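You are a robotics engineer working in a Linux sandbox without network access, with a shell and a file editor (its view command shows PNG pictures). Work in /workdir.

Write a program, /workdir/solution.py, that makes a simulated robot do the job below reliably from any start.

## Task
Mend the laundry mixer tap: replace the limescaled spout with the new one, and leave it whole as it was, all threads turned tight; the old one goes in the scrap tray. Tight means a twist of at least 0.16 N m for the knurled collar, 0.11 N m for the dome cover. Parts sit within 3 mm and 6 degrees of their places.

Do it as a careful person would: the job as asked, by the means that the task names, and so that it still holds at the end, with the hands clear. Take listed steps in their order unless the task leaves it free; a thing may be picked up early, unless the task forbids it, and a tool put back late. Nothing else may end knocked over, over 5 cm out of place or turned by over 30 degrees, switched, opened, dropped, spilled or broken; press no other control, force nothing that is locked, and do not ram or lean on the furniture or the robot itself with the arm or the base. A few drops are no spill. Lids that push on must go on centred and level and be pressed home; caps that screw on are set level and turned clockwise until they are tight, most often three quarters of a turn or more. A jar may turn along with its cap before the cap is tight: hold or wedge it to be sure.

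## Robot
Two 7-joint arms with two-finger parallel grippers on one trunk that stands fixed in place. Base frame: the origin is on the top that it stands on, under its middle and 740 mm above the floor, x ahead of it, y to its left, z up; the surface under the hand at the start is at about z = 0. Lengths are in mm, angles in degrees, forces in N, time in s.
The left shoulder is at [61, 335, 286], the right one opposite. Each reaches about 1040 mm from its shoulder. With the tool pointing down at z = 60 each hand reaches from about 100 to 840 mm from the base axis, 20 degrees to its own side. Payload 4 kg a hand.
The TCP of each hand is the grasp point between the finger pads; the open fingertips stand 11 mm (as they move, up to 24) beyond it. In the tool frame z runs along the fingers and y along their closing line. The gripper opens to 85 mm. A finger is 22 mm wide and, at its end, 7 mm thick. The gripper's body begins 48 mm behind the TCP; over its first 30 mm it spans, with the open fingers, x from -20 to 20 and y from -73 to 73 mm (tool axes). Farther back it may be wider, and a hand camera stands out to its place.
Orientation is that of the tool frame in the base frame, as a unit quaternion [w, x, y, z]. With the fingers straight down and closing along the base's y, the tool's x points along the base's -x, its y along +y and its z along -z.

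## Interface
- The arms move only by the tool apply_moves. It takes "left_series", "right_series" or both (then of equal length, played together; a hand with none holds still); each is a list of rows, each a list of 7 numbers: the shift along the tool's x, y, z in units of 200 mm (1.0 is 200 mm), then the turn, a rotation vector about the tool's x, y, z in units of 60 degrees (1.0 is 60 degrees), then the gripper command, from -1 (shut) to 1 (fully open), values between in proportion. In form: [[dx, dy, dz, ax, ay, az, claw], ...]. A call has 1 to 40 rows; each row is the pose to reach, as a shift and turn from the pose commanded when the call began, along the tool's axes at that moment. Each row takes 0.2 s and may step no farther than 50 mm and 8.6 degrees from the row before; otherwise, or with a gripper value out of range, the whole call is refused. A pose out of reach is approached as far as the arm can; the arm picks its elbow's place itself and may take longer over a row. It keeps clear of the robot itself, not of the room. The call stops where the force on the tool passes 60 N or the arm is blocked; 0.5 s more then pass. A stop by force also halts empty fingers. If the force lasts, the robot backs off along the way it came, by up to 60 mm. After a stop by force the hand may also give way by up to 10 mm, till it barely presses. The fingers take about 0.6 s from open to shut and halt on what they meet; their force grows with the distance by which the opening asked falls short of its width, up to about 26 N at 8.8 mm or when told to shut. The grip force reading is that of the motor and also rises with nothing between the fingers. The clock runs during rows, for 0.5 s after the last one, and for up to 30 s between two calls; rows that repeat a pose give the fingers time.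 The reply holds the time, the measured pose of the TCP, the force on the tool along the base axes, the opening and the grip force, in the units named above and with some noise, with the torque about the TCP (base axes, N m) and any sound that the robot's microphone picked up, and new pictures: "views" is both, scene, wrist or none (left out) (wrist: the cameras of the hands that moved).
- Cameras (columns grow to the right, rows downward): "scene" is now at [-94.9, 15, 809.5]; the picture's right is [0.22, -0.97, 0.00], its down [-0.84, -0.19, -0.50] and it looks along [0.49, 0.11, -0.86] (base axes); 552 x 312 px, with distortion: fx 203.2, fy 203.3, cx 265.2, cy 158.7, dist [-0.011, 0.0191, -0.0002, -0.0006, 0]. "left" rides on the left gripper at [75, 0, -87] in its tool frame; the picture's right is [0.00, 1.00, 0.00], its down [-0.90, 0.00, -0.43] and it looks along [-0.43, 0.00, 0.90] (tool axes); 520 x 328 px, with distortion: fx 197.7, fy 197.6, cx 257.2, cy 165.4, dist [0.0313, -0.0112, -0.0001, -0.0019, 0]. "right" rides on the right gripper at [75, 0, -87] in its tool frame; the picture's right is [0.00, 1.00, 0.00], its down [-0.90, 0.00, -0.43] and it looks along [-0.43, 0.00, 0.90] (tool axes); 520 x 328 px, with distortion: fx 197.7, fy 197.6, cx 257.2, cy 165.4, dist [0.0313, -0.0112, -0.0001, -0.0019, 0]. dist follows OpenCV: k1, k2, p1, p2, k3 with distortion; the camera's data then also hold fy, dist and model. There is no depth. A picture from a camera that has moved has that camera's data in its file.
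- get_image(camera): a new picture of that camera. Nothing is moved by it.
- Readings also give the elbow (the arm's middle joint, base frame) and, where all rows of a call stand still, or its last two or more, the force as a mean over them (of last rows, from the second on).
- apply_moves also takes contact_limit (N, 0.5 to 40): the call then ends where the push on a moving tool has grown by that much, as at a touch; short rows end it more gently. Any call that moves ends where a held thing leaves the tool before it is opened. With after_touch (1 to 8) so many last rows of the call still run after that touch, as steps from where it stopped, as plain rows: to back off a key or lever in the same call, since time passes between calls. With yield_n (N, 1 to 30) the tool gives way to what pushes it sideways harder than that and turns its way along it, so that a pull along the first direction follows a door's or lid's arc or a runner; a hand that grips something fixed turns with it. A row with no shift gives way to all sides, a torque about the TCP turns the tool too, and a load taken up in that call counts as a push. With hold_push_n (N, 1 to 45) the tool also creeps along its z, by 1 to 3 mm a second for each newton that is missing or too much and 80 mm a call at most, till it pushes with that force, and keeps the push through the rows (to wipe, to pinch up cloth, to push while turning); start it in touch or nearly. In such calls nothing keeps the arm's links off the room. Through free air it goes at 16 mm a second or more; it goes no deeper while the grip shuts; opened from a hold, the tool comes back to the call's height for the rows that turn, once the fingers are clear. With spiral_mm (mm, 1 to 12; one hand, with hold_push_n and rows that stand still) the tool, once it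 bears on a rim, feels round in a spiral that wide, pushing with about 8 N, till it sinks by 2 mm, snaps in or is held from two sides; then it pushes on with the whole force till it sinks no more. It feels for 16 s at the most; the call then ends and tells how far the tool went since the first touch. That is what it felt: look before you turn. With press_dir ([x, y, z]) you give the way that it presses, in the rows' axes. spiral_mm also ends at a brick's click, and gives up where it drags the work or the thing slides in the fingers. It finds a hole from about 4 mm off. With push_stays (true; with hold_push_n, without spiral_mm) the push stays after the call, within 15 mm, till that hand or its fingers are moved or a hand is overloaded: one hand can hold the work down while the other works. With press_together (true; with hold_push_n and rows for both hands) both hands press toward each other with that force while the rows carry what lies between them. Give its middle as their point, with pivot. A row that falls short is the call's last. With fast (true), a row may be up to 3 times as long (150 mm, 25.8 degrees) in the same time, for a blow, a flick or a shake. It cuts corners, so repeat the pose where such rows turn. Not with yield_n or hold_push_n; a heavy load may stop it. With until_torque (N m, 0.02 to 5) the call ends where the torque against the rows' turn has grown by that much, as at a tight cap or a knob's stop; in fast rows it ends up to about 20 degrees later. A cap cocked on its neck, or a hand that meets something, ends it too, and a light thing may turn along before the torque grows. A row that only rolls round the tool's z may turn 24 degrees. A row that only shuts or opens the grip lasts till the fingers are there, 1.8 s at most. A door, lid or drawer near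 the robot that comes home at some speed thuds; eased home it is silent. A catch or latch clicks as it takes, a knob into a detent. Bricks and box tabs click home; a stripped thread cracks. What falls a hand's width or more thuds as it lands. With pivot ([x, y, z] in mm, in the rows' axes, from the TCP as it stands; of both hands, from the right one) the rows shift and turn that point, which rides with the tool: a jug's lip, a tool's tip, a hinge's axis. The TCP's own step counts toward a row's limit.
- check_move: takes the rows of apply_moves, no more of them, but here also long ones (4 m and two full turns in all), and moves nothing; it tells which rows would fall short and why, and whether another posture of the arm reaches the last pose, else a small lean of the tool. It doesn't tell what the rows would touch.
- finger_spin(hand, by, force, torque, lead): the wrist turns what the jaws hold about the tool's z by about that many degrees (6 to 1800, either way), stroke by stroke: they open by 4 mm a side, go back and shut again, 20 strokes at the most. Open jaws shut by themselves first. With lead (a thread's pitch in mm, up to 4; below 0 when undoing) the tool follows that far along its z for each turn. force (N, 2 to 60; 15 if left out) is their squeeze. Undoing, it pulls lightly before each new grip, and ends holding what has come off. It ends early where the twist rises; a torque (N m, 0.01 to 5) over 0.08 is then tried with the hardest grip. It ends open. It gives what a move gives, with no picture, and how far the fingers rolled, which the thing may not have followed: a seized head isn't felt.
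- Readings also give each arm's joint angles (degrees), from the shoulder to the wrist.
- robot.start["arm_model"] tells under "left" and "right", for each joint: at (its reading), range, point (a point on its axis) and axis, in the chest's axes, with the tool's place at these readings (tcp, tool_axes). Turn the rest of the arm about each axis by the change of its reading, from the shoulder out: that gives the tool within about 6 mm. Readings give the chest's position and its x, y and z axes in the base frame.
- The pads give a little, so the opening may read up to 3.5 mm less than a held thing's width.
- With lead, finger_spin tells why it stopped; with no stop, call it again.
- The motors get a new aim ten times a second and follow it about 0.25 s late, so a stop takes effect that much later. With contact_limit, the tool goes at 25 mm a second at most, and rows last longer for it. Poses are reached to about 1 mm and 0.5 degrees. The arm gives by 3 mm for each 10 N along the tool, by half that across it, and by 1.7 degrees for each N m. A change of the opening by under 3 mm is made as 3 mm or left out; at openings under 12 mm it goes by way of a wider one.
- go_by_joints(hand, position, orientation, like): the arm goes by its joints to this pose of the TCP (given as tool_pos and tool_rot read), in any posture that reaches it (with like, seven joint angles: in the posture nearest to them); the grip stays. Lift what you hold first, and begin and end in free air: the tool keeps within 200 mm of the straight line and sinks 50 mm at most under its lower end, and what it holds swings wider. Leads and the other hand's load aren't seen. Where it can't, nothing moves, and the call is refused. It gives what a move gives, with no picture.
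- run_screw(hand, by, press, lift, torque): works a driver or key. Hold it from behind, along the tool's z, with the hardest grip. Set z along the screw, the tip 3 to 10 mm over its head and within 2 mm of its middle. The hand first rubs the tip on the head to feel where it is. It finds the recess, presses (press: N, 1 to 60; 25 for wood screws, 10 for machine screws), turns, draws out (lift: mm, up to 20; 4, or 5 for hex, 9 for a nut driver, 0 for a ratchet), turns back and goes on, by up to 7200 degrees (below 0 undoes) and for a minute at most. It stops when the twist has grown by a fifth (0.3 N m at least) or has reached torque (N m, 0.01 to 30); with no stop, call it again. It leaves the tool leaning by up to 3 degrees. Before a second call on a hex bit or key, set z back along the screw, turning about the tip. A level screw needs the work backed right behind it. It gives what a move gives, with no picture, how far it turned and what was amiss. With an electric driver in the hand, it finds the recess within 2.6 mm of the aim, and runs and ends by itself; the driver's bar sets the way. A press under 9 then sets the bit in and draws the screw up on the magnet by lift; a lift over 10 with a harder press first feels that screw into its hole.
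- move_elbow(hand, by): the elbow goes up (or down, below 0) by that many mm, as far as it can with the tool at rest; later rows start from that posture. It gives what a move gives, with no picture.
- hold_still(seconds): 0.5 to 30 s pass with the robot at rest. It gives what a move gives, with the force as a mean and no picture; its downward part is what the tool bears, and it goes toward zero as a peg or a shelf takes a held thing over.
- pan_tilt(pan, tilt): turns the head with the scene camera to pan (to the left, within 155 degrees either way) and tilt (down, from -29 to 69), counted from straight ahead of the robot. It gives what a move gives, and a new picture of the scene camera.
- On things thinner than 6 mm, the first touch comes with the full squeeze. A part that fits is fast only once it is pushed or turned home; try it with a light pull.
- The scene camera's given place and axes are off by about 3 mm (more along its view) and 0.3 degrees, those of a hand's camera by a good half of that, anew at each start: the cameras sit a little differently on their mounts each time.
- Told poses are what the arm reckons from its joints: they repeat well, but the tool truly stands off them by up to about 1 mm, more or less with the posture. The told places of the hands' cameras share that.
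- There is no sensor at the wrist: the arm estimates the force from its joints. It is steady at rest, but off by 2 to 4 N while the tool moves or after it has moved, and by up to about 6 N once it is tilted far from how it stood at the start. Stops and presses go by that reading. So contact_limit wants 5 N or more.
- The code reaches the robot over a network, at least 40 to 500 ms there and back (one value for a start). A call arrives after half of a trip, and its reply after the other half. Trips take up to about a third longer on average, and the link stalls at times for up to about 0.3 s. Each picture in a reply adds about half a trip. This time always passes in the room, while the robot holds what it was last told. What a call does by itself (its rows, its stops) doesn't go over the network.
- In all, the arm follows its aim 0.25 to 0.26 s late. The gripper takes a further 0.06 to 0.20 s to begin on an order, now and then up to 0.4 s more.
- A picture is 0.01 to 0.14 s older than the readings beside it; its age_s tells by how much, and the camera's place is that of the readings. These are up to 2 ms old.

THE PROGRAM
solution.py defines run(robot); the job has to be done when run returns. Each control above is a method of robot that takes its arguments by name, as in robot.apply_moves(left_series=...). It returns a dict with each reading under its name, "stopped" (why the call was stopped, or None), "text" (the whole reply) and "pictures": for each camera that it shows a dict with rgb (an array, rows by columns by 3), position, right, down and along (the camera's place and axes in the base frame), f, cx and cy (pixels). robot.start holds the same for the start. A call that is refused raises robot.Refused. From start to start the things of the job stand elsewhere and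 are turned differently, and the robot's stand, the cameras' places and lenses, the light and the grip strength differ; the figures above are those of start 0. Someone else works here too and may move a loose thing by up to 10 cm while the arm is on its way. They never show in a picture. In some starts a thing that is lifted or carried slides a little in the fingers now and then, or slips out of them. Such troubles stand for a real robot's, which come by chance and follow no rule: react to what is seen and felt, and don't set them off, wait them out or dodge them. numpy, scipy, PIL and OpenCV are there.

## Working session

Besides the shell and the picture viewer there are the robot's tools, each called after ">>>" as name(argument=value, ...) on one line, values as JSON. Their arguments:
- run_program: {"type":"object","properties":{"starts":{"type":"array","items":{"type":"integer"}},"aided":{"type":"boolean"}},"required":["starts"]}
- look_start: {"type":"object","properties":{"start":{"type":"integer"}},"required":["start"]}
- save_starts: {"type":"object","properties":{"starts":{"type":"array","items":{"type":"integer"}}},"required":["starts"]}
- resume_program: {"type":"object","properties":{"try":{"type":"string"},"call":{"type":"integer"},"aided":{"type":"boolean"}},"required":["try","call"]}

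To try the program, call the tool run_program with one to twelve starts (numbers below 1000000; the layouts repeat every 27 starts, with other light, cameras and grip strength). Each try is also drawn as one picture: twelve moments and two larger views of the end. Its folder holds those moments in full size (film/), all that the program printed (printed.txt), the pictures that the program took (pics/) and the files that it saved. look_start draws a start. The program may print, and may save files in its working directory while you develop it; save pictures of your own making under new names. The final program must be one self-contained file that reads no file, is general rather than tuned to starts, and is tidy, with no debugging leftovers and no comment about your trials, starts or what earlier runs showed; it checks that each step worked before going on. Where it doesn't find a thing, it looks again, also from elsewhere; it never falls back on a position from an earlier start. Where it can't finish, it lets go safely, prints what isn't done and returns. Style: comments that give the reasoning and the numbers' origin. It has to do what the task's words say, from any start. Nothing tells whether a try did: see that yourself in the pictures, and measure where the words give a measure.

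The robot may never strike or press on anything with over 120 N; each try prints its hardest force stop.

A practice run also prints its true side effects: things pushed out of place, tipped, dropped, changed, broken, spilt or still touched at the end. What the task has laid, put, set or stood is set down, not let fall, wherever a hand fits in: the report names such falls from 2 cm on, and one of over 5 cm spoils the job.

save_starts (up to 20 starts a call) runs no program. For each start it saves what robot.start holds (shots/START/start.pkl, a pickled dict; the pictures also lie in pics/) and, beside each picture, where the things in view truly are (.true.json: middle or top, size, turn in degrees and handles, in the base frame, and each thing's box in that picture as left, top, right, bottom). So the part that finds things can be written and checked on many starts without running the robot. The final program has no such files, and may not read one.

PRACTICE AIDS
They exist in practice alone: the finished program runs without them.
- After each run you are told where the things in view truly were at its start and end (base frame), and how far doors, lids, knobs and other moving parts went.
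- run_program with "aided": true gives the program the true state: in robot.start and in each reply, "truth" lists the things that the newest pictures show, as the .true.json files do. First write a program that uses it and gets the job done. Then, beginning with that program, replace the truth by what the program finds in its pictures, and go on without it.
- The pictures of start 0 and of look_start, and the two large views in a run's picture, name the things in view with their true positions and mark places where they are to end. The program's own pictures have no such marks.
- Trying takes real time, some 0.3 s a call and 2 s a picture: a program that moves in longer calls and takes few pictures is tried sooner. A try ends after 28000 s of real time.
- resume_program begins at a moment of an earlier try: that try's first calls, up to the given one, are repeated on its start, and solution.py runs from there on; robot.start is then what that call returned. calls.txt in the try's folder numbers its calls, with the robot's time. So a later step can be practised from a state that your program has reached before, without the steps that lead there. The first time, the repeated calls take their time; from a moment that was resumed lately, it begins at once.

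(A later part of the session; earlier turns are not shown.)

```bash
cd /workdir; cat src/z_rec.py src/x_dev.py src/x_drop.py; cat tools/sm; cat tools/ev; cat tools/rec.py
```

```text
import pickle as _pk, sys as _sys, time as _time, os as _os
_LOG = open('log.txt', 'w')
def LOG(*a):
    print(*a, file=_LOG, flush=True)
class Rec:
    def __init__(s, robot):
        s._r = robot; s.start = robot.start; s.Refused = robot.Refused; s.n = 0; s.last = robot.start; s.t0 = _time.process_time()
        _os.makedirs('rec', exist_ok=True)
        _pk.dump(dict(robot.start), open('start.pkl', 'wb'))
        s.f = open('pics.pkl', 'wb')
    def __getattr__(s, name):
        f = getattr(s._r, name)
        def call(**kw):
            rep = f(**kw); s.n += 1
            fr = _sys._getframe(1); st = []
            while fr and len(st) < 6 and fr.f_code.co_name not in ('run', '<module>'):
                if fr.f_code.co_name not in ('_play', '<lambda>', '<listcomp>'): st.append(fr.f_code.co_name)
                fr = fr.f_back
            where = '<'.join(st[:4])
            if 'left_tool_pos' in rep: s.last = rep
            for cam, pic in (rep.get('pictures') or {}).items():
                d = dict(pic); ok, enc = cv2.imencode('.png', np.ascontiguousarray(d['rgb'])); d['rgb'] = enc
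                d.update(n=s.n, cam=cam, where=where, truth=rep.get('truth'), state={k: v for k, v in s.last.items() if k not in ('pictures', 'truth', 'text', 'arm_model')})
                _pk.dump(d, s.f); s.f.flush()
            if name == 'get_image':
                LOG('#%d pic %s %s' % (s.n, kw['camera'], where)); return rep
            if name == 'check_move':
                LOG('#%d check %s' % (s.n, rep['text'][:300])); return rep
            side = kw.get('hand') or ('left' if 'left_series' in kw else 'right')
            w, x, y, z = rep[side + '_tool_rot']; R = Rotation.from_quat([x, y, z, w]).as_matrix()
            extra = [l[:200] for l in rep['text'].split('\n') if not l.startswith(('left_', 'right_', 'chest', 'head ', 't:', 'left joints', 'right joints'))]
            f1 = lambda v: ' '.join('%.1f' % x for x in v)
            LOG('#%d t%.0f %s %s p %s h %.1f tl %s F %s Mz %.2f w %.1f g %.0f J %s' % (s.n, rep['t'], side[0], where, f1(rep[side + '_tool_pos']), heading_of(R[:, 0]), f1(np.degrees(R[:2, 2])), f1(rep[side + '_ft_force']), rep[side + '_moment'][2], rep[side + '_opening'], rep[side + '_gripper_force'], ' '.join('%.0f' % j for j in rep[side + '_joint angles'])), *extra)
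            return rep
        return call
NAMES = {'handle': 'tap handle', 'dome cover': 'dome cover', 'collar': 'knurled collar', 'glide ring': 'glide ring'}
def true_pose(rep, name):
    for t in rep.get('truth') or []:
        if t['name'] == name:
            c = np.array(t.get('centre', t.get('top')), float); d = t['yaw'] - 90
            off = {'tap handle': (38, 0, 19.5), 'new spout': (78, 0, 39), 'limescaled spout': (78, 0, 39), 'dome cover': (0, 0, 9), 'knurled collar': (0, 0, 6), 'glide ring': (0, 0, 4)}.get(name, (0, 0, 4))
            R = turned(d * UP)
            if 'spout' in name or 'handle' in name: R = R @ turned([0, t['tilt'], 0])
            P = Pose(c - R @ off, R); P.info = t
            return P
Pose.__repr__ = lambda s: '(%.1f %.1f %.1f h%.1f)' % (*s.p, s.heading)
def DEV(job, name):
    rep = job.robot.get_image(camera=job.arm.side)
    P = true_pose(rep, NAMES.get(name, name))
    if P is not None:
        tap = true_pose(job.robot.start, 'dome cover'); h = true_pose(job.robot.start, 'tap handle').heading
        LOG('TRUE', name, np.round(P.p - at(tap.p, 0), 1), 'turn', round(wrap(P.heading - h), 1), 'tilt', P.info['tilt'])
def run(robot):
    robot = Rec(robot)
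    for n in ('dome cover', 'tap handle', 'new spout', 'mixer scrap'): LOG('TRUE', n, true_pose(robot.start, n))
    job = Job(robot)
    try: job.do()
    except Trouble as e:
        LOG('TROUBLE', repr(e)); print('TROUBLE', repr(e))
        robot.hold_still(seconds=2)
        for c in ('scene', 'left', 'right'): rep = robot.get_image(camera=c); LOG([(t['name'], t.get('centre'), t['yaw'], t.get('tilt')) for t in rep.get('truth') or []])

class Dropper(Rec):
    """lets go after so many rows of carrying"""
    fuse = None
    def __getattr__(s, name):
        f = Rec.__getattr__(s, name)
        if name != 'apply_moves': return f
        def call(**kw):
            key = 'left_series' if 'left_series' in kw else 'right_series'
            rows = kw[key]
            if s.fuse is None or rows[0][6] > -0.99 or not np.any(np.array(rows)[:, :6]): return f(**kw)
            if s.fuse >= len(rows):
                s.fuse -= len(rows); return f(**kw)
            k = s.fuse; s.fuse = None
            w = s.last[key.split('_')[0] + '_opening']
            rows = [list(r) for r in rows[:k + 4]]
            for r in rows[k:]: r[6] = (w + 10) / 42.5 - 1
            while len(rows) < k + 4: rows.append(rows[-1])
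            f(**{key: rows})
            rep = dict(f(**{key: [[0] * 6 + [-1]]}))
            rep['text'] += '\nstopped: the held thing left the tool'; rep['stopped'] = 'left'
            LOG('DROP forced', np.round(rep[key.split('_')[0] + '_tool_pos']))
            return rep
        return call
def TRUTH(robot):
    out = {}
    for c in ('scene', 'left', 'right'):
        for t in robot.get_image(camera=c).get('truth') or []: out[t['name']] = t
    return out
#!/usr/bin/env python
# summary of a batch
import sys,glob,re
for r in sorted(glob.glob('/workdir/runs/%s_*'%sys.argv[1]),key=lambda r:int(r.split('start')[1])):
    L=[l.rstrip() for l in open(r+'/log.txt')]; E=[l for l in L if not l.startswith('#')]
    g=lambda k,i:[l.split()[i] for l in E if l.startswith(k+' ')]
    num=lambda k:[float(re.findall(r'-?\d+\.\d+',l)[0]) for l in E if l.startswith(k+' ') and re.findall(r'-?\d+\.\d+',l)]
    mn=lambda k:'%s %.2f'%(k.lower(),min(num(k))) if num(k) else ''
    print(r.split('/')[-1],' '.join(mn(k) for k in ('PLATE','FITPLATE','TAP','STEM','TRAY','SPOUT','NEW','SLEEVE','FIND','NADIR')),'nfind',len(num('FIND')))
    print('    laid',num('LAID'),'tray',num('TRAYZ'),'seat',num('SEAT'),'turn',g('TURN',2),'snap',g('SNAP',-1),'|',' | '.join(l[6:] for l in E if l.startswith('TIGHT')))
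    for l in E:
        if l.startswith(('TROUBLE','DROP','RETRY')): print('    ',l[:200])
    for l in L:
        if 'thud' in l or 'crack' in l or 'blocked' in l or '60 N' in l: print('    ',re.sub(r' tl .* J( -?\d+){7}','',l)[:220])
#!/bin/bash
# events of a run
grep -v '^#' /workdir/runs/$1/log.txt | cut -c1-${2:-170}
import pickle, cv2, numpy as np, glob
def pics(run):
    out=[]
    with open(f'/workdir/runs/{run}/pics.pkl','rb') as f:
        while True:
            try: d=pickle.load(f)
            except EOFError: break
            d['rgb']=cv2.imdecode(d['rgb'],1); out.append(d)
    return out
def sheet(ims,cols=4,scale=1,out='/workdir/view/a.png',labels=None):
    ims=[cv2.resize(np.ascontiguousarray(i),None,fx=scale,fy=scale,interpolation=cv2.INTER_CUBIC) if scale!=1 else np.ascontiguousarray(i) for i in ims]
    h=max(i.shape[0] for i in ims); w=max(i.shape[1] for i in ims)
    ims=[cv2.copyMakeBorder(i,0,h-i.shape[0],0,w-i.shape[1],cv2.BORDER_CONSTANT) for i in ims]
    if labels:
        for i,l in zip(ims,labels): cv2.putText(i,str(l),(3,14),0,0.5,(0,0,0),3); cv2.putText(i,str(l),(3,14),0,0.5,(0,255,255),1)
    while len(ims)%cols: ims.append(np.zeros_like(ims[0]))
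    cv2.imwrite(out,np.vstack([np.hstack(ims[r:r+cols]) for r in range(0,len(ims),cols)]))
def show(ps,cols=4,scale=0.9,out='/workdir/view/a.png'):
    sheet([p['rgb'][:,:,::-1] for p in ps],cols,scale,out,['%d %s'%(p['n'],p['where']) for p in ps])
```

```bash
cd /workdir; cat /tmp/e2.py; echo -------; cat /tmp/l1.py; echo -------; cat /tmp/v2.py; echo ------; cat /tmp/e1.py; echo -----; cat /tmp/t20.py
```

```text
def run(robot):
    robot = Rec(robot)
    job = Job(robot)
    A, B = job.arms
    B.jaws(66); job.park(B)
    P = true_pose(robot.get_image(camera='scene'), 'dome cover')
    LOG(P, P.info)
    A.jaws(70); job.arm = A
    g = hand(at(P.p, DOME.grip_z), A.bearing(P.p))
    A.travel(g.shifted(60 * UP)); A.look()
    job.reach_down(g); LOG(A.grasp(48)); A.rise(330)
    meet = np.array([400.0, 0, 400])
    RA = tool_axes(0) ; RA = turned([-90, 0, 0]) @ RA
    LOG(RA)
    RB = turned([90, 0, 0]) @ tool_axes(90)
    LOG(RB)
    A.go(Pose(meet, RA)); 
    centre = meet + RA[:, 2] * (DOME.grip_z - 18)     # the dome's bottom face
    LOG('centre', centre)
    gb = Pose(centre + RA[:, 2] * DOME.grip_z, RB)
    B.go(gb.shifted(-100 * RB[:, 2])); B.look(); A.look()
    LOG(B.move(gb.p, step=5, contact_limit=10)); B.look(); A.look()
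    robot.get_image(camera='scene')
    LOG(B.grasp(48)); A.jaws(70)
    A.move(A.aim - 100 * RA[:, 2], step=15)
    B.look(); job.park(A)
    B.go(hand(at([430, -230], 300), 20)); job.arm = B
    DEV(job, 'dome cover')
    B.go(hand(at([430, -200], 60), 20)); B.lower(10); B.jaws(66); B.rise(100); rep = robot.get_image(camera='right'); LOG(true_pose(rep, 'dome cover').info)
-------
import glob,re,sys
rows={}
for r in sorted(glob.glob('/workdir/runs/%s_*'%sys.argv[1]),key=lambda r:int(r.split('start')[1])):
    L=open(r+'/log.txt').read().split('\n')
    D=[l[12:] for l in L if l.startswith('DROP')]
    T=[l for l in L if l.startswith('TROUBLE')]
    if T: print(r[-8:],T)
    k=0
    for l in L:
        if l.startswith('LANDED'):
            name=re.match(r'LANDED (.*?) (\{|None)',l).group(1); t=eval(l[8+len(name):])
            rows.setdefault(name,[]).append((r.split('start')[1],D[k] if k<len(D) else None,t and (t['centre'],t['yaw'],t['tilt'],t['foot_top_z']))); k+=1
for n,v in rows.items():
    print(n)
    for x in v: print('   ',*x)
-------
import sys,re; sys.path.insert(0,'/workdir/tools')
from data import *
S=load('a_head.py','b_view.py','b_things.py')
def landed(run):
    out={}; cur=None
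    for l in open(f'/workdir/runs/{run}/log.txt'):
        if l.startswith('LANDED'):
            name=re.match(r'LANDED (.*?) (\{|None)',l).group(1); cur=out[name]=[eval(l[8+len(name):]),[]]
        elif cur and ' pic ' in l: cur[1].append(int(l[1:].split()[0]))
    ps={p['n']:p for p in pics(run)}
    return {k:(t,[ps[n] for n in ns]) for k,(t,ns) in out.items()}
def crop(p,c,r=50,scale=4):
    v=S.View(p); c=v.project(np.array([c],float))[0]
    M=np.array([[scale,0,-(c[0]-r)*scale],[0,scale,-(c[1]-r)*scale]])
    return cv2.warpAffine(p['rgb'][:,:,::-1],M,(2*r*scale,2*r*scale),flags=cv2.INTER_CUBIC)
if __name__=='__main__':
    ims=[];lab=[]
    for s,n in [(0,'tap handle'),(1,'tap handle'),(5,'tap handle'),(12,'tap handle'),(11,'tap handle'),(9,'tap handle')]:
        t,ps=landed('026_start%d'%s)[n]
        for p in ps[1:3]: ims.append(crop(p,t['centre'])); lab.append('%d %s %d'%(s,n,t['tilt']))
    sheet(ims,4,labels=lab)
------

def run(robot):
    robot = Dropper(robot)
    rng = np.random.default_rng(int(abs(robot.start['left_tool_pos'][0]) * 1000 + robot.start['right_tool_pos'][2] * 10))
    job = Job(robot); job.survey()
    (cost, job.spots), worker = min(((job.choose_spots(arm), arm) for arm in job.arms), key=lambda o: o[0][0])
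    try:
        for part in PARTS:
            job.use(worker); job.take_off(part)
            robot.fuse = int(rng.integers(2, 14))
            try: job.lay_down(part)
            except Dropped: pass
            robot.fuse = None; job.laid[part] = job.spots[part]
            job.arm.jaws(70); job.arm.rise(300)
        arm, grip, goal = job.plan_spout(job.on_tap(), job.in_tray())
        arm.travel((job.on_tap() @ grip).raised_to(CLEAR_Z)); job.take_tube(job.on_tap() @ grip); arm.move(at(arm.aim, 245), step=5)
        robot.fuse = int(rng.integers(2, 16))
        try:
            arm.travel((goal @ grip).raised_to(260), z=260); arm.go((goal @ grip).shifted(35 * UP)); arm.lower(30)
        except Dropped: pass
        robot.fuse = None; arm.jaws(50); arm.rise(260)
        arm, grip, _ = job.plan_spout(job.stand, [job.on_tap()])
        P = true_pose(robot.get_image(camera='scene'), 'new spout') or job.stand
        arm.travel((P @ grip).raised_to(260)); job.take_tube(P @ grip)
        robot.fuse = int(rng.integers(5, 28))
        try:
            arm.move(arm.aim + 50 * UP, step=5); arm.travel((job.on_tap() @ grip).raised_to(260), z=260); arm.go((job.on_tap() @ grip).raised_to(240))
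        except Dropped: pass
        robot.fuse = None; arm.jaws(85); arm.rise(300)
    except Trouble as e: LOG('TROUBLE', e)
    for arm in job.arms: job.park(arm)
    T = TRUTH(robot)
    for n in ('tap handle', 'dome cover', 'knurled collar', 'glide ring', 'limescaled spout', 'new spout'):
        t = T.get(n)
        LOG('LANDED', n, t)
        if t is None or t['centre'][2] < -20: continue
        p = at(t['centre'], 0)
        arm = min(job.arms, key=lambda a: abs(np.linalg.norm(a.shoulder - p) - 520))
        try:
            job.arm = job.arm if job.arm is arm else (job.park(job.arm), arm)[1]
            arm.jaws(85)
            q = p + rng.uniform(-60, 60, 3) * [1, 1, 0]
            arm.travel(hand(at(q, 300) - 20 * along(arm.bearing(q)), arm.bearing(q)), z=300); arm.look()
            for turn in (-60, 60):
                arm.travel(camera_over(p + 40 * along(arm.bearing(p) + 2 * turn), 240, arm.bearing(p) + turn), z=240); arm.look()
        except Trouble as e: LOG('TROUBLE', e)
-----
import sys,time; sys.path.insert(0,'/tmp')
from v2 import *
S=load('a_head.py','b_view.py','../../tmp/things_new.py')
np.set_printoptions(suppress=True,precision=1)
RODS=lambda slope:[(p+slope*np.cos(np.radians(r)),r) for r in (0,90,180,270) for p in (-20,-10,0,10,20)]
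CFG={'tap handle':(S.handle_outline,[(p,r) for r in (0,90,180,270) for p in (-12,0,12)],np.arange(0,360,5),(38,0,19.5)),
 'dome cover':(S.dome_outline,[(p,0) for p in (0,30,90,150,180)],np.arange(0,360,30),(0,0,9)),
 'knurled collar':(S.collar_outline,[(p,0) for p in (0,30,60,90)],np.arange(0,360,30),(0,0,6)),
 'glide ring':(S.ring_outline,[(p,0) for p in (0,30,60,90)],np.arange(0,360,30),(0,0,4)),
 'new spout':(S.spout_outline,[(p,r) for r in (0,90,180,270) for p in (-12,0,12,24)],np.arange(0,360,5),(78,0,39)),
 'limescaled spout':(lambda e:S.spout_outline(e,10.5),[(p,r) for r in (0,90,180,270) for p in (-12,0,12,24)],np.arange(0,360,5),(78,0,39))}
def overlay(p,P,outline,c,r,scale):
    v=S.View(p); c=v.project(np.array([c],float))[0]
    M=np.array([[scale,0,-(c[0]-r)*scale],[0,scale,-(c[1]-r)*scale]])
    im=cv2.warpAffine(p['rgb'][:,:,::-1],M,(2*r*scale,2*r*scale),flags=cv2.INTER_CUBIC)
    for u in v.project(P.place(outline(P.inverse().place(v.position))[:,0])): cv2.circle(im,tuple(int(round(a*16)) for a in M@[u[0],u[1],1]),16,(0,255,0),-1,shift=4)
    return im
if __name__=='__main__':
  ims=[];lab=[]
  for n in sys.argv[1].split(','):
    for r in runs('026'):
        t,ps=landed(r)[n]
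        if len(ps)<3 or t['centre'][2]>100: continue
        outline,turns,heads,mid=CFG[n]
        views=[S.View(p,85) for p in ps]; t0=time.time()
        found=S.search(views,outline,np.array(t['centre'])+[20,-20,0],150,S.attitudes(outline,turns,(0,20,50)),heads,cell=3.0 if len(heads)>20 else 2.0,count=3)
        t1=time.time(); res=[]
        for sc,P in found[:16]:
            Q,sup,_=S.fit(views,outline,P,[4,4,6,10,6,4],reaches=(5,4,3,2,1.5,1.5))
            res.append((sup,sc,Q,Q.place(mid)-t['centre']))
        res.sort(key=lambda x:-x[0]); b=res[0]
        wrong=[x for x in res if np.linalg.norm(x[3])>12 or abs(x[2].tilt-t['tilt'])>25 and abs(180-x[2].tilt-t['tilt'])>25*(n[0] in 'kg')]
        print(r[9:],n,t['tilt'],'| sup %.2f sc %.2f'%b[:2],'tilt %.0f'%b[2].tilt,b[3],'| wrong',['%.2f %.2f %.0f t%.0f'%(x[0],x[1],np.linalg.norm(x[3]),x[2].tilt) for x in wrong[:2]],'%.1fs %.1fs'%(t1-t0,time.time()-t1),flush=True)
        ims.append(overlay(ps[1],b[2],outline,t['centre'],100 if 'spout' in n else 50,2 if 'spout' in n else 4)); lab.append(r[9:]+' %.2f'%b[0])
  sheet(ims,4,labels=lab,out='/workdir/view/%s.png'%sys.argv[2])
```

```bash
cd /workdir; ls runs | tail -40; cat runs/025_*/log.txt | tail -60 | cut -c1-230; nproc; cat tools/base.py
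```

```text
020_start21
020_start24
020_start26
020_start28
020_start33
020_start38
020_start5
020_start8
020_start9
021_start21
022_start21
023_start10
023_start15
023_start21
023_start8
024_start10
024_start100
024_start101
024_start102
024_start103
024_start104
024_start105
024_start106
024_start107
024_start108
024_start109
024_start15
025_start21
026_start0
026_start1
026_start10
026_start11
026_start12
026_start2
026_start3
026_start4
026_start5
026_start6
026_start7
026_start9
#1 t163 r jaws p 316.6 119.2 231.4 h 64.0 tl -0.1 -0.2 F 1.5 0.2 1.0 Mz 0.04 w 66.5 g 0 J 47 34 -23 77 13 72 -6
#2 t165 r move<rise<travel<park p 317.0 118.5 330.3 h 64.0 tl -0.0 -0.2 F 1.0 1.5 -1.0 Mz -0.20 w 66.5 g 0 J 48 31 -24 63 12 88 -4
#3 t169 r move<go<travel<park p 299.5 -440.0 420.2 h -23.8 tl 0.0 -0.0 F 0.2 1.3 0.6 Mz 0.12 w 66.5 g 0 J -1 -8 20 92 3 95 -3
#4 pic scene 
(209.0 163.0 0.0 h-82.0) {'name': 'dome cover', 'centre': [209.0, 163.0, 9.0], 'size': [48.0, 48.0, 18.0], 'yaw': 8.0, 'tilt': 180, 'foot_top_z': [0.0, 18.0]}
#5 t171 l jaws p 300.9 440.2 419.8 h 23.7 tl -0.1 -0.1 F -1.6 -1.3 0.7 Mz 0.01 w 70.3 g 0 J -17 -7 7 92 1 95 0
#6 t174 l move<go<travel p 208.4 162.7 249.8 h -49.2 tl 0.0 0.1 F -1.7 0.3 2.2 Mz 0.05 w 70.3 g 0 J 12 -8 -30 124 -5 63 9
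#7 t176 l move<go<travel p 208.7 162.7 83.7 h -49.2 tl -0.1 0.0 F -2.3 0.8 0.3 Mz 0.02 w 70.3 g 0 J 27 19 -25 143 22 21 -23
#8 pic left look
#9 t179 l move<line_up<reach_down p 209.3 163.0 51.9 h -49.2 tl -0.1 0.0 F -0.9 0.3 1.2 Mz 0.14 w 70.3 g 0 J 13 33 -48 145 66 26 -70
#10 t180 l move<line_up<reach_down p 209.6 162.6 47.4 h -49.0 tl -0.0 -0.1 F 0.3 0.9 1.0 Mz 0.06 w 70.3 g 0 J 4 43 -63 145 75 39 -82
#11 t181 l move<line_up<reach_down p 209.9 161.9 43.9 h -49.1 tl -0.3 0.1 F -2.0 -1.3 0.0 Mz 0.12 w 70.3 g 0 J -0 64 -85 145 78 66 -91
#12 t182 l move<lower<reach_down p 209.8 161.6 32.5 h -49.2 tl -0.2 0.2 F -1.1 0.2 1.9 Mz 0.20 w 70.3 g 0 J 1 70 -86 145 81 71 -94 left hand out of reach, approached as far as the arm can: row 4 (row 4: joint 4 at its end (1 is at
#13 t184 l move<lower<reach_down p 210.7 160.3 24.2 h -49.2 tl -0.5 0.3 F -0.8 1.1 1.0 Mz 0.22 w 70.3 g 0 J 1 73 -86 145 83 73 -95
#14 t186 l jaws<grasp p 210.5 160.7 24.1 h -49.2 tl -0.4 0.4 F -0.9 1.9 0.9 Mz 0.11 w 47.6 g 40 J 1 73 -86 145 83 73 -95
True
#15 t190 l move<rise p 210.5 160.4 329.9 h -49.2 tl -0.4 0.4 F -1.3 2.2 0.3 Mz -0.02 w 47.6 g 40 J -16 48 -129 111 36 102 -67
[[ 1.00000000e+00  0.00000000e+00  0.00000000e+00]
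 [ 0.00000000e+00 -2.22044605e-16 -1.00000000e+00]
 [ 0.00000000e+00  1.00000000e+00 -2.22044605e-16]]
[[ 6.12323400e-17  1.00000000e+00  0.00000000e+00]
 [ 2.22044605e-16 -1.35963107e-32  1.00000000e+00]
 [ 1.00000000e+00 -6.12323400e-17 -2.22044605e-16]]
#16 t195 l move<go p 400.4 -0.9 399.2 h -0.2 tl -0.2 -57.3 F -1.4 -3.9 2.8 Mz 0.13 w 47.6 g 40 J -34 97 -120 122 76 30 -87
centre [400.          -5.80400448 400.        ]
#17 t199 r move<go p 374.1 -210.3 405.6 h 60.3 tl 25.9 45.7 F -1.1 1.4 -1.2 Mz -0.53 w 66.5 g 0 J 73 -49 58 131 -15 31 62
#18 t202 r move<go p 400.2 -129.7 399.8 h 0.0 tl 0.0 57.3 F -2.8 2.2 -3.3 Mz -0.74 w 66.5 g 0 J 114 -80 77 122 -8 33 81
#19 pic right look
#20 pic left look
#21 t207 r move p 400.1 -29.5 399.7 h 0.0 tl 0.0 57.3 F -2.3 2.3 -2.6 Mz -0.57 w 66.5 g 0 J 129 -78 78 125 -8 14 80
None
#22 pic right look
#23 pic left look
#24 pic scene 
#25 t209 r jaws<grasp p 399.4 -29.8 399.9 h 0.0 tl 0.0 57.3 F -3.5 3.2 -3.4 Mz -0.66 w 47.9 g 40 J 129 -78 78 126 -7 14 80
True
#26 t210 l jaws p 400.6 -1.0 399.3 h -0.2 tl -0.2 -57.3 F -1.9 -3.4 2.7 Mz 0.35 w 70.3 g 0 J -35 97 -120 122 76 29 -87
#27 t212 l move p 401.2 99.5 399.0 h 0.0 tl -0.0 -57.3 F -2.1 -4.0 3.2 Mz 0.33 w 70.3 g 0 J -44 105 -131 121 59 45 -74
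#28 pic right look
#29 t216 l lift_elbow<travel<park p 401.0 99.2 399.0 h -0.2 tl -0.2 -57.3 F -2.8 -3.4 2.0 Mz 0.56 w 70.3 g 0 J -60 71 -94 120 -29 31 12
#30 t220 l move<go<travel<park p 301.1 439.3 420.3 h 23.8 tl 0.2 -0.1 F -0.7 0.2 -0.8 Mz -0.04 w 70.3 g 0 J -122 16 -117 91 14 96 -18
#31 t222 l lift_elbow<travel<park p 301.4 439.0 420.3 h 23.7 tl 0.1 0.0 F -1.6 0.4 0.3 Mz 0.07 w 70.3 g 0 J -134 12 -122 91 10 95 -11 left hand out of reach, approached as far as the arm can: row 1
#32 t226 r move<go p 429.0 -219.8 304.7 h 23.3 tl 4.0 1.6 F 0.4 2.2 1.6 Mz -0.01 w 47.9 g 40 J 55 9 46 99 -8 70 16
#33 t227 r move<go p 430.5 -230.6 300.7 h 20.1 tl 0.0 -0.1 F 0.4 1.5 1.2 Mz 0.01 w 47.9 g 40 J 52 13 46 96 -10 75 16
#34 pic right DEV
TRUE dome cover [ 194. -425.  278.] turn -127.0 tilt 0
#35 t230 r move<go p 429.3 -200.5 60.1 h 20.1 tl 0.2 -0.2 F 0.2 0.7 0.9 Mz 0.00 w 47.9 g 39 J 42 36 33 117 -32 36 32
#36 t234 r move<lower p 430.3 -200.4 29.1 h 20.3 tl -0.0 0.2 F -0.1 -1.0 1.6 Mz 0.13 w 47.9 g 40 J 40 40 29 118 -37 32 36 stopped in row 19 (right hand): the force on the tool changed by as much as was asked; the commanded pose no
#37 t236 r move<lower p 430.4 -199.7 29.4 h 20.3 tl -0.0 0.2 F 0.8 -0.7 3.5 Mz 0.06 w 47.9 g 40 J 40 40 29 118 -37 32 36 stopped in row 4 (right hand): the force on the tool changed by as much as was asked; the commanded pose now 
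#38 t237 r jaws p 431.3 -201.9 29.5 h 19.7 tl -0.2 0.2 F 1.6 -2.7 1.6 Mz -0.06 w 65.1 g 0 J 39 40 30 117 -37 32 36
#39 t239 r move<rise p 430.0 -199.9 99.3 h 19.8 tl -0.2 -0.0 F -0.2 0.3 0.3 Mz -0.13 w 65.5 g 0 J 45 32 37 115 -28 43 28
#40 pic right 
{'name': 'dome cover', 'centre': [430.0, -198.0, 9.0], 'size': [48.0, 48.0, 18.0], 'yaw': -126.0, 'tilt': 0, 'foot_top_z': [0.0, 18.0]}
2
import numpy as np, cv2, pickle, time, builtins
from scipy.spatial.transform import Rotation as Rot
LOG = open('log.txt', 'w')
def print(*a):
    builtins.print(*a, file=LOG, flush=True)
def quat_to_R(q):
    return Rot.from_quat([q[1], q[2], q[3], q[0]]).as_matrix()
def R_to_quat(R):
    x, y, z, w = Rot.from_matrix(R).as_quat()
    return [w, x, y, z]
def Rz(a):
    return Rot.from_euler('z', a, degrees=True).as_matrix()
def Rax(ax, a):
    ax = np.asarray(ax, float)
    return Rot.from_rotvec(ax / np.linalg.norm(ax) * np.radians(a)).as_matrix()
DOWN = np.diag([-1.0, 1.0, -1.0])
CAM_P = np.array([75.0, 0, -87.0])
CAM_R = np.array([[0, 1, 0], [-0.9014, 0, -0.433], [-0.433, 0, 0.9014]]).T
def tip(w): return 11.2 + np.sqrt(57.15**2 - (w/2 - 5.3)**2) - 43.4
def tool_for_cam(pos, along, up=(0, 0, -1)):
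    along = np.asarray(along, float); along /= np.linalg.norm(along)
    right = np.cross(along, up); right /= np.linalg.norm(right)
    down = np.cross(along, right)
    Rc = np.column_stack([right, down, along])
    R = Rc @ CAM_R.T
    u, _, vt = np.linalg.svd(R); R = u @ vt
    return np.asarray(pos, float) - R @ CAM_P, R
def f1(v): return ' '.join('%.1f' % x for x in v)
def f2(v): return ' '.join('%.2f' % x for x in v)
class Arm:
    def __init__(s, robot, side):
        s.r = robot; s.side = side
        s.claw = -1.0 if robot.start[side + '_gripper_force'] > 5 else robot.start[side + '_opening'] / 42.6 - 1
        s.claw = min(s.claw, 1)
        s.update(robot.start); s.sync()
    def update(s, rep):
        s.last = rep
        s.p = np.array(rep[s.side + '_tool_pos'], float)
        s.R = quat_to_R(rep[s.side + '_tool_rot'])
        s.F = np.array(rep[s.side + '_ft_force'])
    def sync(s): s.cp = s.p.copy(); s.cR = s.R.copy()
    def brief(s, tag=''):
        rep = s.last; side = s.side
        extra = [l for l in rep['text'].split('\n') if not l.startswith(('left_', 'right_', 'chest', 'head', 't:', 'left joints', 'right joints'))]
        R = s.R
        yaw = np.degrees(np.arctan2(-R[1, 0], -R[0, 0])); tilt = np.degrees(R[:2, 2])
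        print(side[0], tag, 't%.0f' % rep['t'], 'p', f1(s.p), 'F', f1(s.F), 'M', f2(rep[side + '_moment']), 'w', rep[side + '_opening'], 'g', rep[side + '_gripper_force'], 'yaw %.1f' % yaw, 'tilt', f1(tilt), 'J7 %.0f' % rep[side + '_joint angles'][6], *extra)
    def go(s, p, R=None, step=40, turn=8, n=1, quiet=False, **kw):
        R = s.cR if R is None else R; p = np.asarray(p, float)
        while True:
            d = s.cR.T @ (p - s.cp)
            rv = np.degrees(Rot.from_matrix(s.cR.T @ R).as_rotvec())
            N = max(n, int(np.ceil(max(np.linalg.norm(d) / step, np.linalg.norm(rv) / turn))))
            m = min(N, 40)
            rows = [[*(d * k / N / 200), *(rv * k / N / 60), s.claw] for k in range(1, m + 1)]
            rep = s.r.apply_moves(**{s.side + '_series': rows}, **kw); s.update(rep)
            s.cp = s.cp + s.cR @ d * m / N; s.cR = s.cR @ Rot.from_rotvec(np.radians(rv) * m / N).as_matrix()
            if rep['stopped'] or 'out of reach' in rep['text'] or 'hold_push_n' in kw or 'yield_n' in kw: s.sync(); break
            if m == N: break
        if not quiet or rep['stopped']: s.brief('go')
        return rep
    def mv(s, d, turn=0, n=1, **kw):
        return s.go(s.cp + np.asarray(d, float), Rz(turn) @ s.cR, n=n, **kw)
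    def grip(s, w):
        s.claw = float(np.clip(w / 42.5 - 1, -1, 1))
        rep = s.r.apply_moves(**{s.side + '_series': [[0] * 6 + [s.claw]]}); s.update(rep); s.brief('grip')
        return rep
    def spin(s, **kw):
        rep = s.r.finger_spin(hand=s.side, **kw); s.update(rep); s.sync(); s.brief('spin %s' % kw)
        s.claw = -1.0 if rep[s.side + '_gripper_force'] > 5 else min(1, rep[s.side + '_opening'] / 42.6 - 1)
        return rep
    def hold(s, t=0.5):
        s.update(s.r.hold_still(seconds=t)); s.brief('hold')
    def pic(s, name, names=()):
        rep = s.r.get_image(camera=s.side)
        pic = dict(rep['pictures'][s.side]); pic['truth'] = rep.get('truth'); pic['p'] = s.p; pic['R'] = s.R; pic['w'] = s.last[s.side + '_opening']
        pickle.dump(pic, open(f'{name}.pkl', 'wb'))
        T = {t['name']: t for t in rep.get('truth', [])}
        for n, t in T.items():
            if any(k in n for k in names):
                print('   TRUE', n, t.get('centre', t.get('top')), t['yaw'], t.get('tilt'), t.get('foot_top_z'))
        return T
def roll(a, deg, dz=0, per=20, **kw):
    n = int(np.ceil(abs(deg) / per))
    rows = [[0, 0, dz * k / n / 200, 0, 0, deg * k / n / 60, a.claw] for k in range(1, n + 1)]
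    rep = a.r.apply_moves(**{a.side + '_series': rows}, **kw); a.update(rep)
    a.cp = a.cp + a.cR[:, 2] * dz; a.cR = a.cR @ Rz(deg)
    if rep['stopped'] or 'out of reach' in rep['text'] or 'hold_push_n' in kw: a.sync()
    a.brief('roll %d' % deg)
    return rep
```

```bash
cd /workdir; ls runs/024_start100; grep -v '^#' runs/024_start100/log.txt | cut -c1-200; cat runs/024_start100/printed.txt; ls runs/024_start100/film
```

```text
calls.txt
film
film.png
log.txt
pics
pics.pkl
printed.txt
rec
solution.py
start.pkl
TRUE dome cover (370.0 -100.0 151.0 h-180.0)
TRUE tap handle (370.0 -100.0 170.5 h-180.0)
TRUE new spout (422.0 -289.6 20.0 h-179.0)
TRUE mixer scrap (264.0 123.0 0.0 h-167.0)
PLATE 0.62 (370.0 -100.0 0.0 h0.0)
FITPLATE 0.85 (371.1 -100.1 0.0 h0.1) [-1.11  1.28  0.22 -0.16 -0.13 -0.06]
TAP 0.72 (371.1 -100.1 0.0 h-179.9)
TRAY 0.98 (263.1 123.9 4.0 h15.0)
SPOUT 0.61 (423.6 -287.6 20.0 h-176.0)
SPOUT 0.78 (426.2 -291.1 20.0 h180.0)
SPOTS left 1475 {'handle': (520.9 40.1 0.0 h120.0), 'dome cover': (600.8 130.2 0.0 h0.0), 'collar': (460.7 220.0 0.0 h0.0), 'glide ring': (560.6 230.2 0.0 h0.0)}
LAID handle 1.2
FITPLATE 0.83 (370.2 -99.5 0.0 h180.0) [-0.29  1.44 -3.45 -0.06 -0.01 -0.01]
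STEM left 0.96 (370.0 -99.7 0.0 h-179.9) [0.07 0.24 0.   0.   0.   0.  ]
LAID dome cover -0.6
LAID collar 0.0
LAID glide ring -0.6
PLAN right 0 0.7 (338.4 144.1 13.0 h-165.0)
FITPLATE 0.84 (370.8 -100.1 0.0 h-180.0) [-0.05  0.16  0.   -0.01  0.   -0.  ]
STEM right 0.97 (370.6 -100.2 0.0 h-179.9) [0.09 0.49 0.   0.   0.   0.  ]
TRAY 0.59 (267.1 123.9 4.0 h12.0)
TRAYZ -4.4
PLAN right 0 0.42 (370.6 -100.2 78.5 h-179.9)
SPOUT 0.75 (423.7 -291.1 20.0 h180.0)
NEW 0.88 (423.6 -288.9 20.0 h-179.3)
SPOUT 0.79 (423.6 -288.9 20.0 h180.0)
NEW 0.84 (423.6 -289.0 20.0 h-179.4)
SLEEVE 0.82 [-0.2 -0.5 -1. ]
SLEEVE 0.82 [-0.1 -0.7 -0.8]
TRUE new spout [ -1.   -1.3 180. ] turn 2.0 tilt 0
SEAT -0.7 [ 0.8  1.5 -0.8]
FIND glide ring 0.69 (560.6 231.7 0.0 h0.0)
FIND glide ring 0.8 (560.6 230.2 0.0 h0.0)
NADIR glide ring 0.86 (560.0 230.6 0.0 h0.0)
FIND glide ring 0.84 (560.0 230.6 0.0 h0.0)
TRUE glide ring [  0.   0. 199.] turn -8.0 tilt 0
SEAT 0.7 [0.6 0.5 3.5]
FIND collar 0.75 (459.2 220.0 0.0 h0.0)
FIND collar 0.55 (460.7 220.0 0.0 h0.0)
NADIR collar 0.94 (460.6 219.9 0.0 h0.0)
FIND collar 0.56 (460.6 219.9 0.0 h0.0)
TRUE collar [  0.   1. 199.] turn -129.0 tilt 0
SEAT -0.5 [ 0.9  1.4 -0.1]
TIGHT collar 4 [0.   0.18 0.19 0.14 0.14 0.16] -20
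TIGHT collar 8 [0.   0.39 0.46 0.27 0.1  0.04 0.67] -3
FIND dome cover 0.78 (600.8 130.2 0.0 h0.0)
FIND dome cover 0.7 (600.8 130.2 0.0 h0.0)
NADIR dome cover 0.52 (600.8 130.1 0.0 h0.0)
FIND dome cover 0.75 (599.3 131.6 0.0 h0.0)
TRUE dome cover [ -1.   0. 198.] turn 119.0 tilt 0
SEAT 0.6 [1.6 1.1 1.1]
TIGHT dome cover 5 [0.   0.71] 0
TURN 0.65 0.7
TRUE new spout [ 0.7 -0.6 80.4] turn 1.0 tilt 1
FIND handle 0.7 (520.9 41.6 0.0 h120.0)
FIND handle 0.75 (520.9 41.6 0.0 h120.0)
NADIR handle 0.77 (520.1 41.8 0.0 h119.8)
FIND handle 0.66 (520.1 41.8 0.0 h120.0)
TRUE handle [  0.   -1.  197.5] turn 0.0 tilt 0
SEAT 0.9 [-0.3  1.5  0.4]
SNAP [-3.   6.5 21.6] 222.5 [ 369.9 -100.   221.5] True
00_0s.png
01_42s.png
02_65s.png
03_104s.png
04_154s.png
05_214s.png
06_267s.png
07_371s.png
08_492s.png
09_641s.png
10_714s.png
11_831s.png
```

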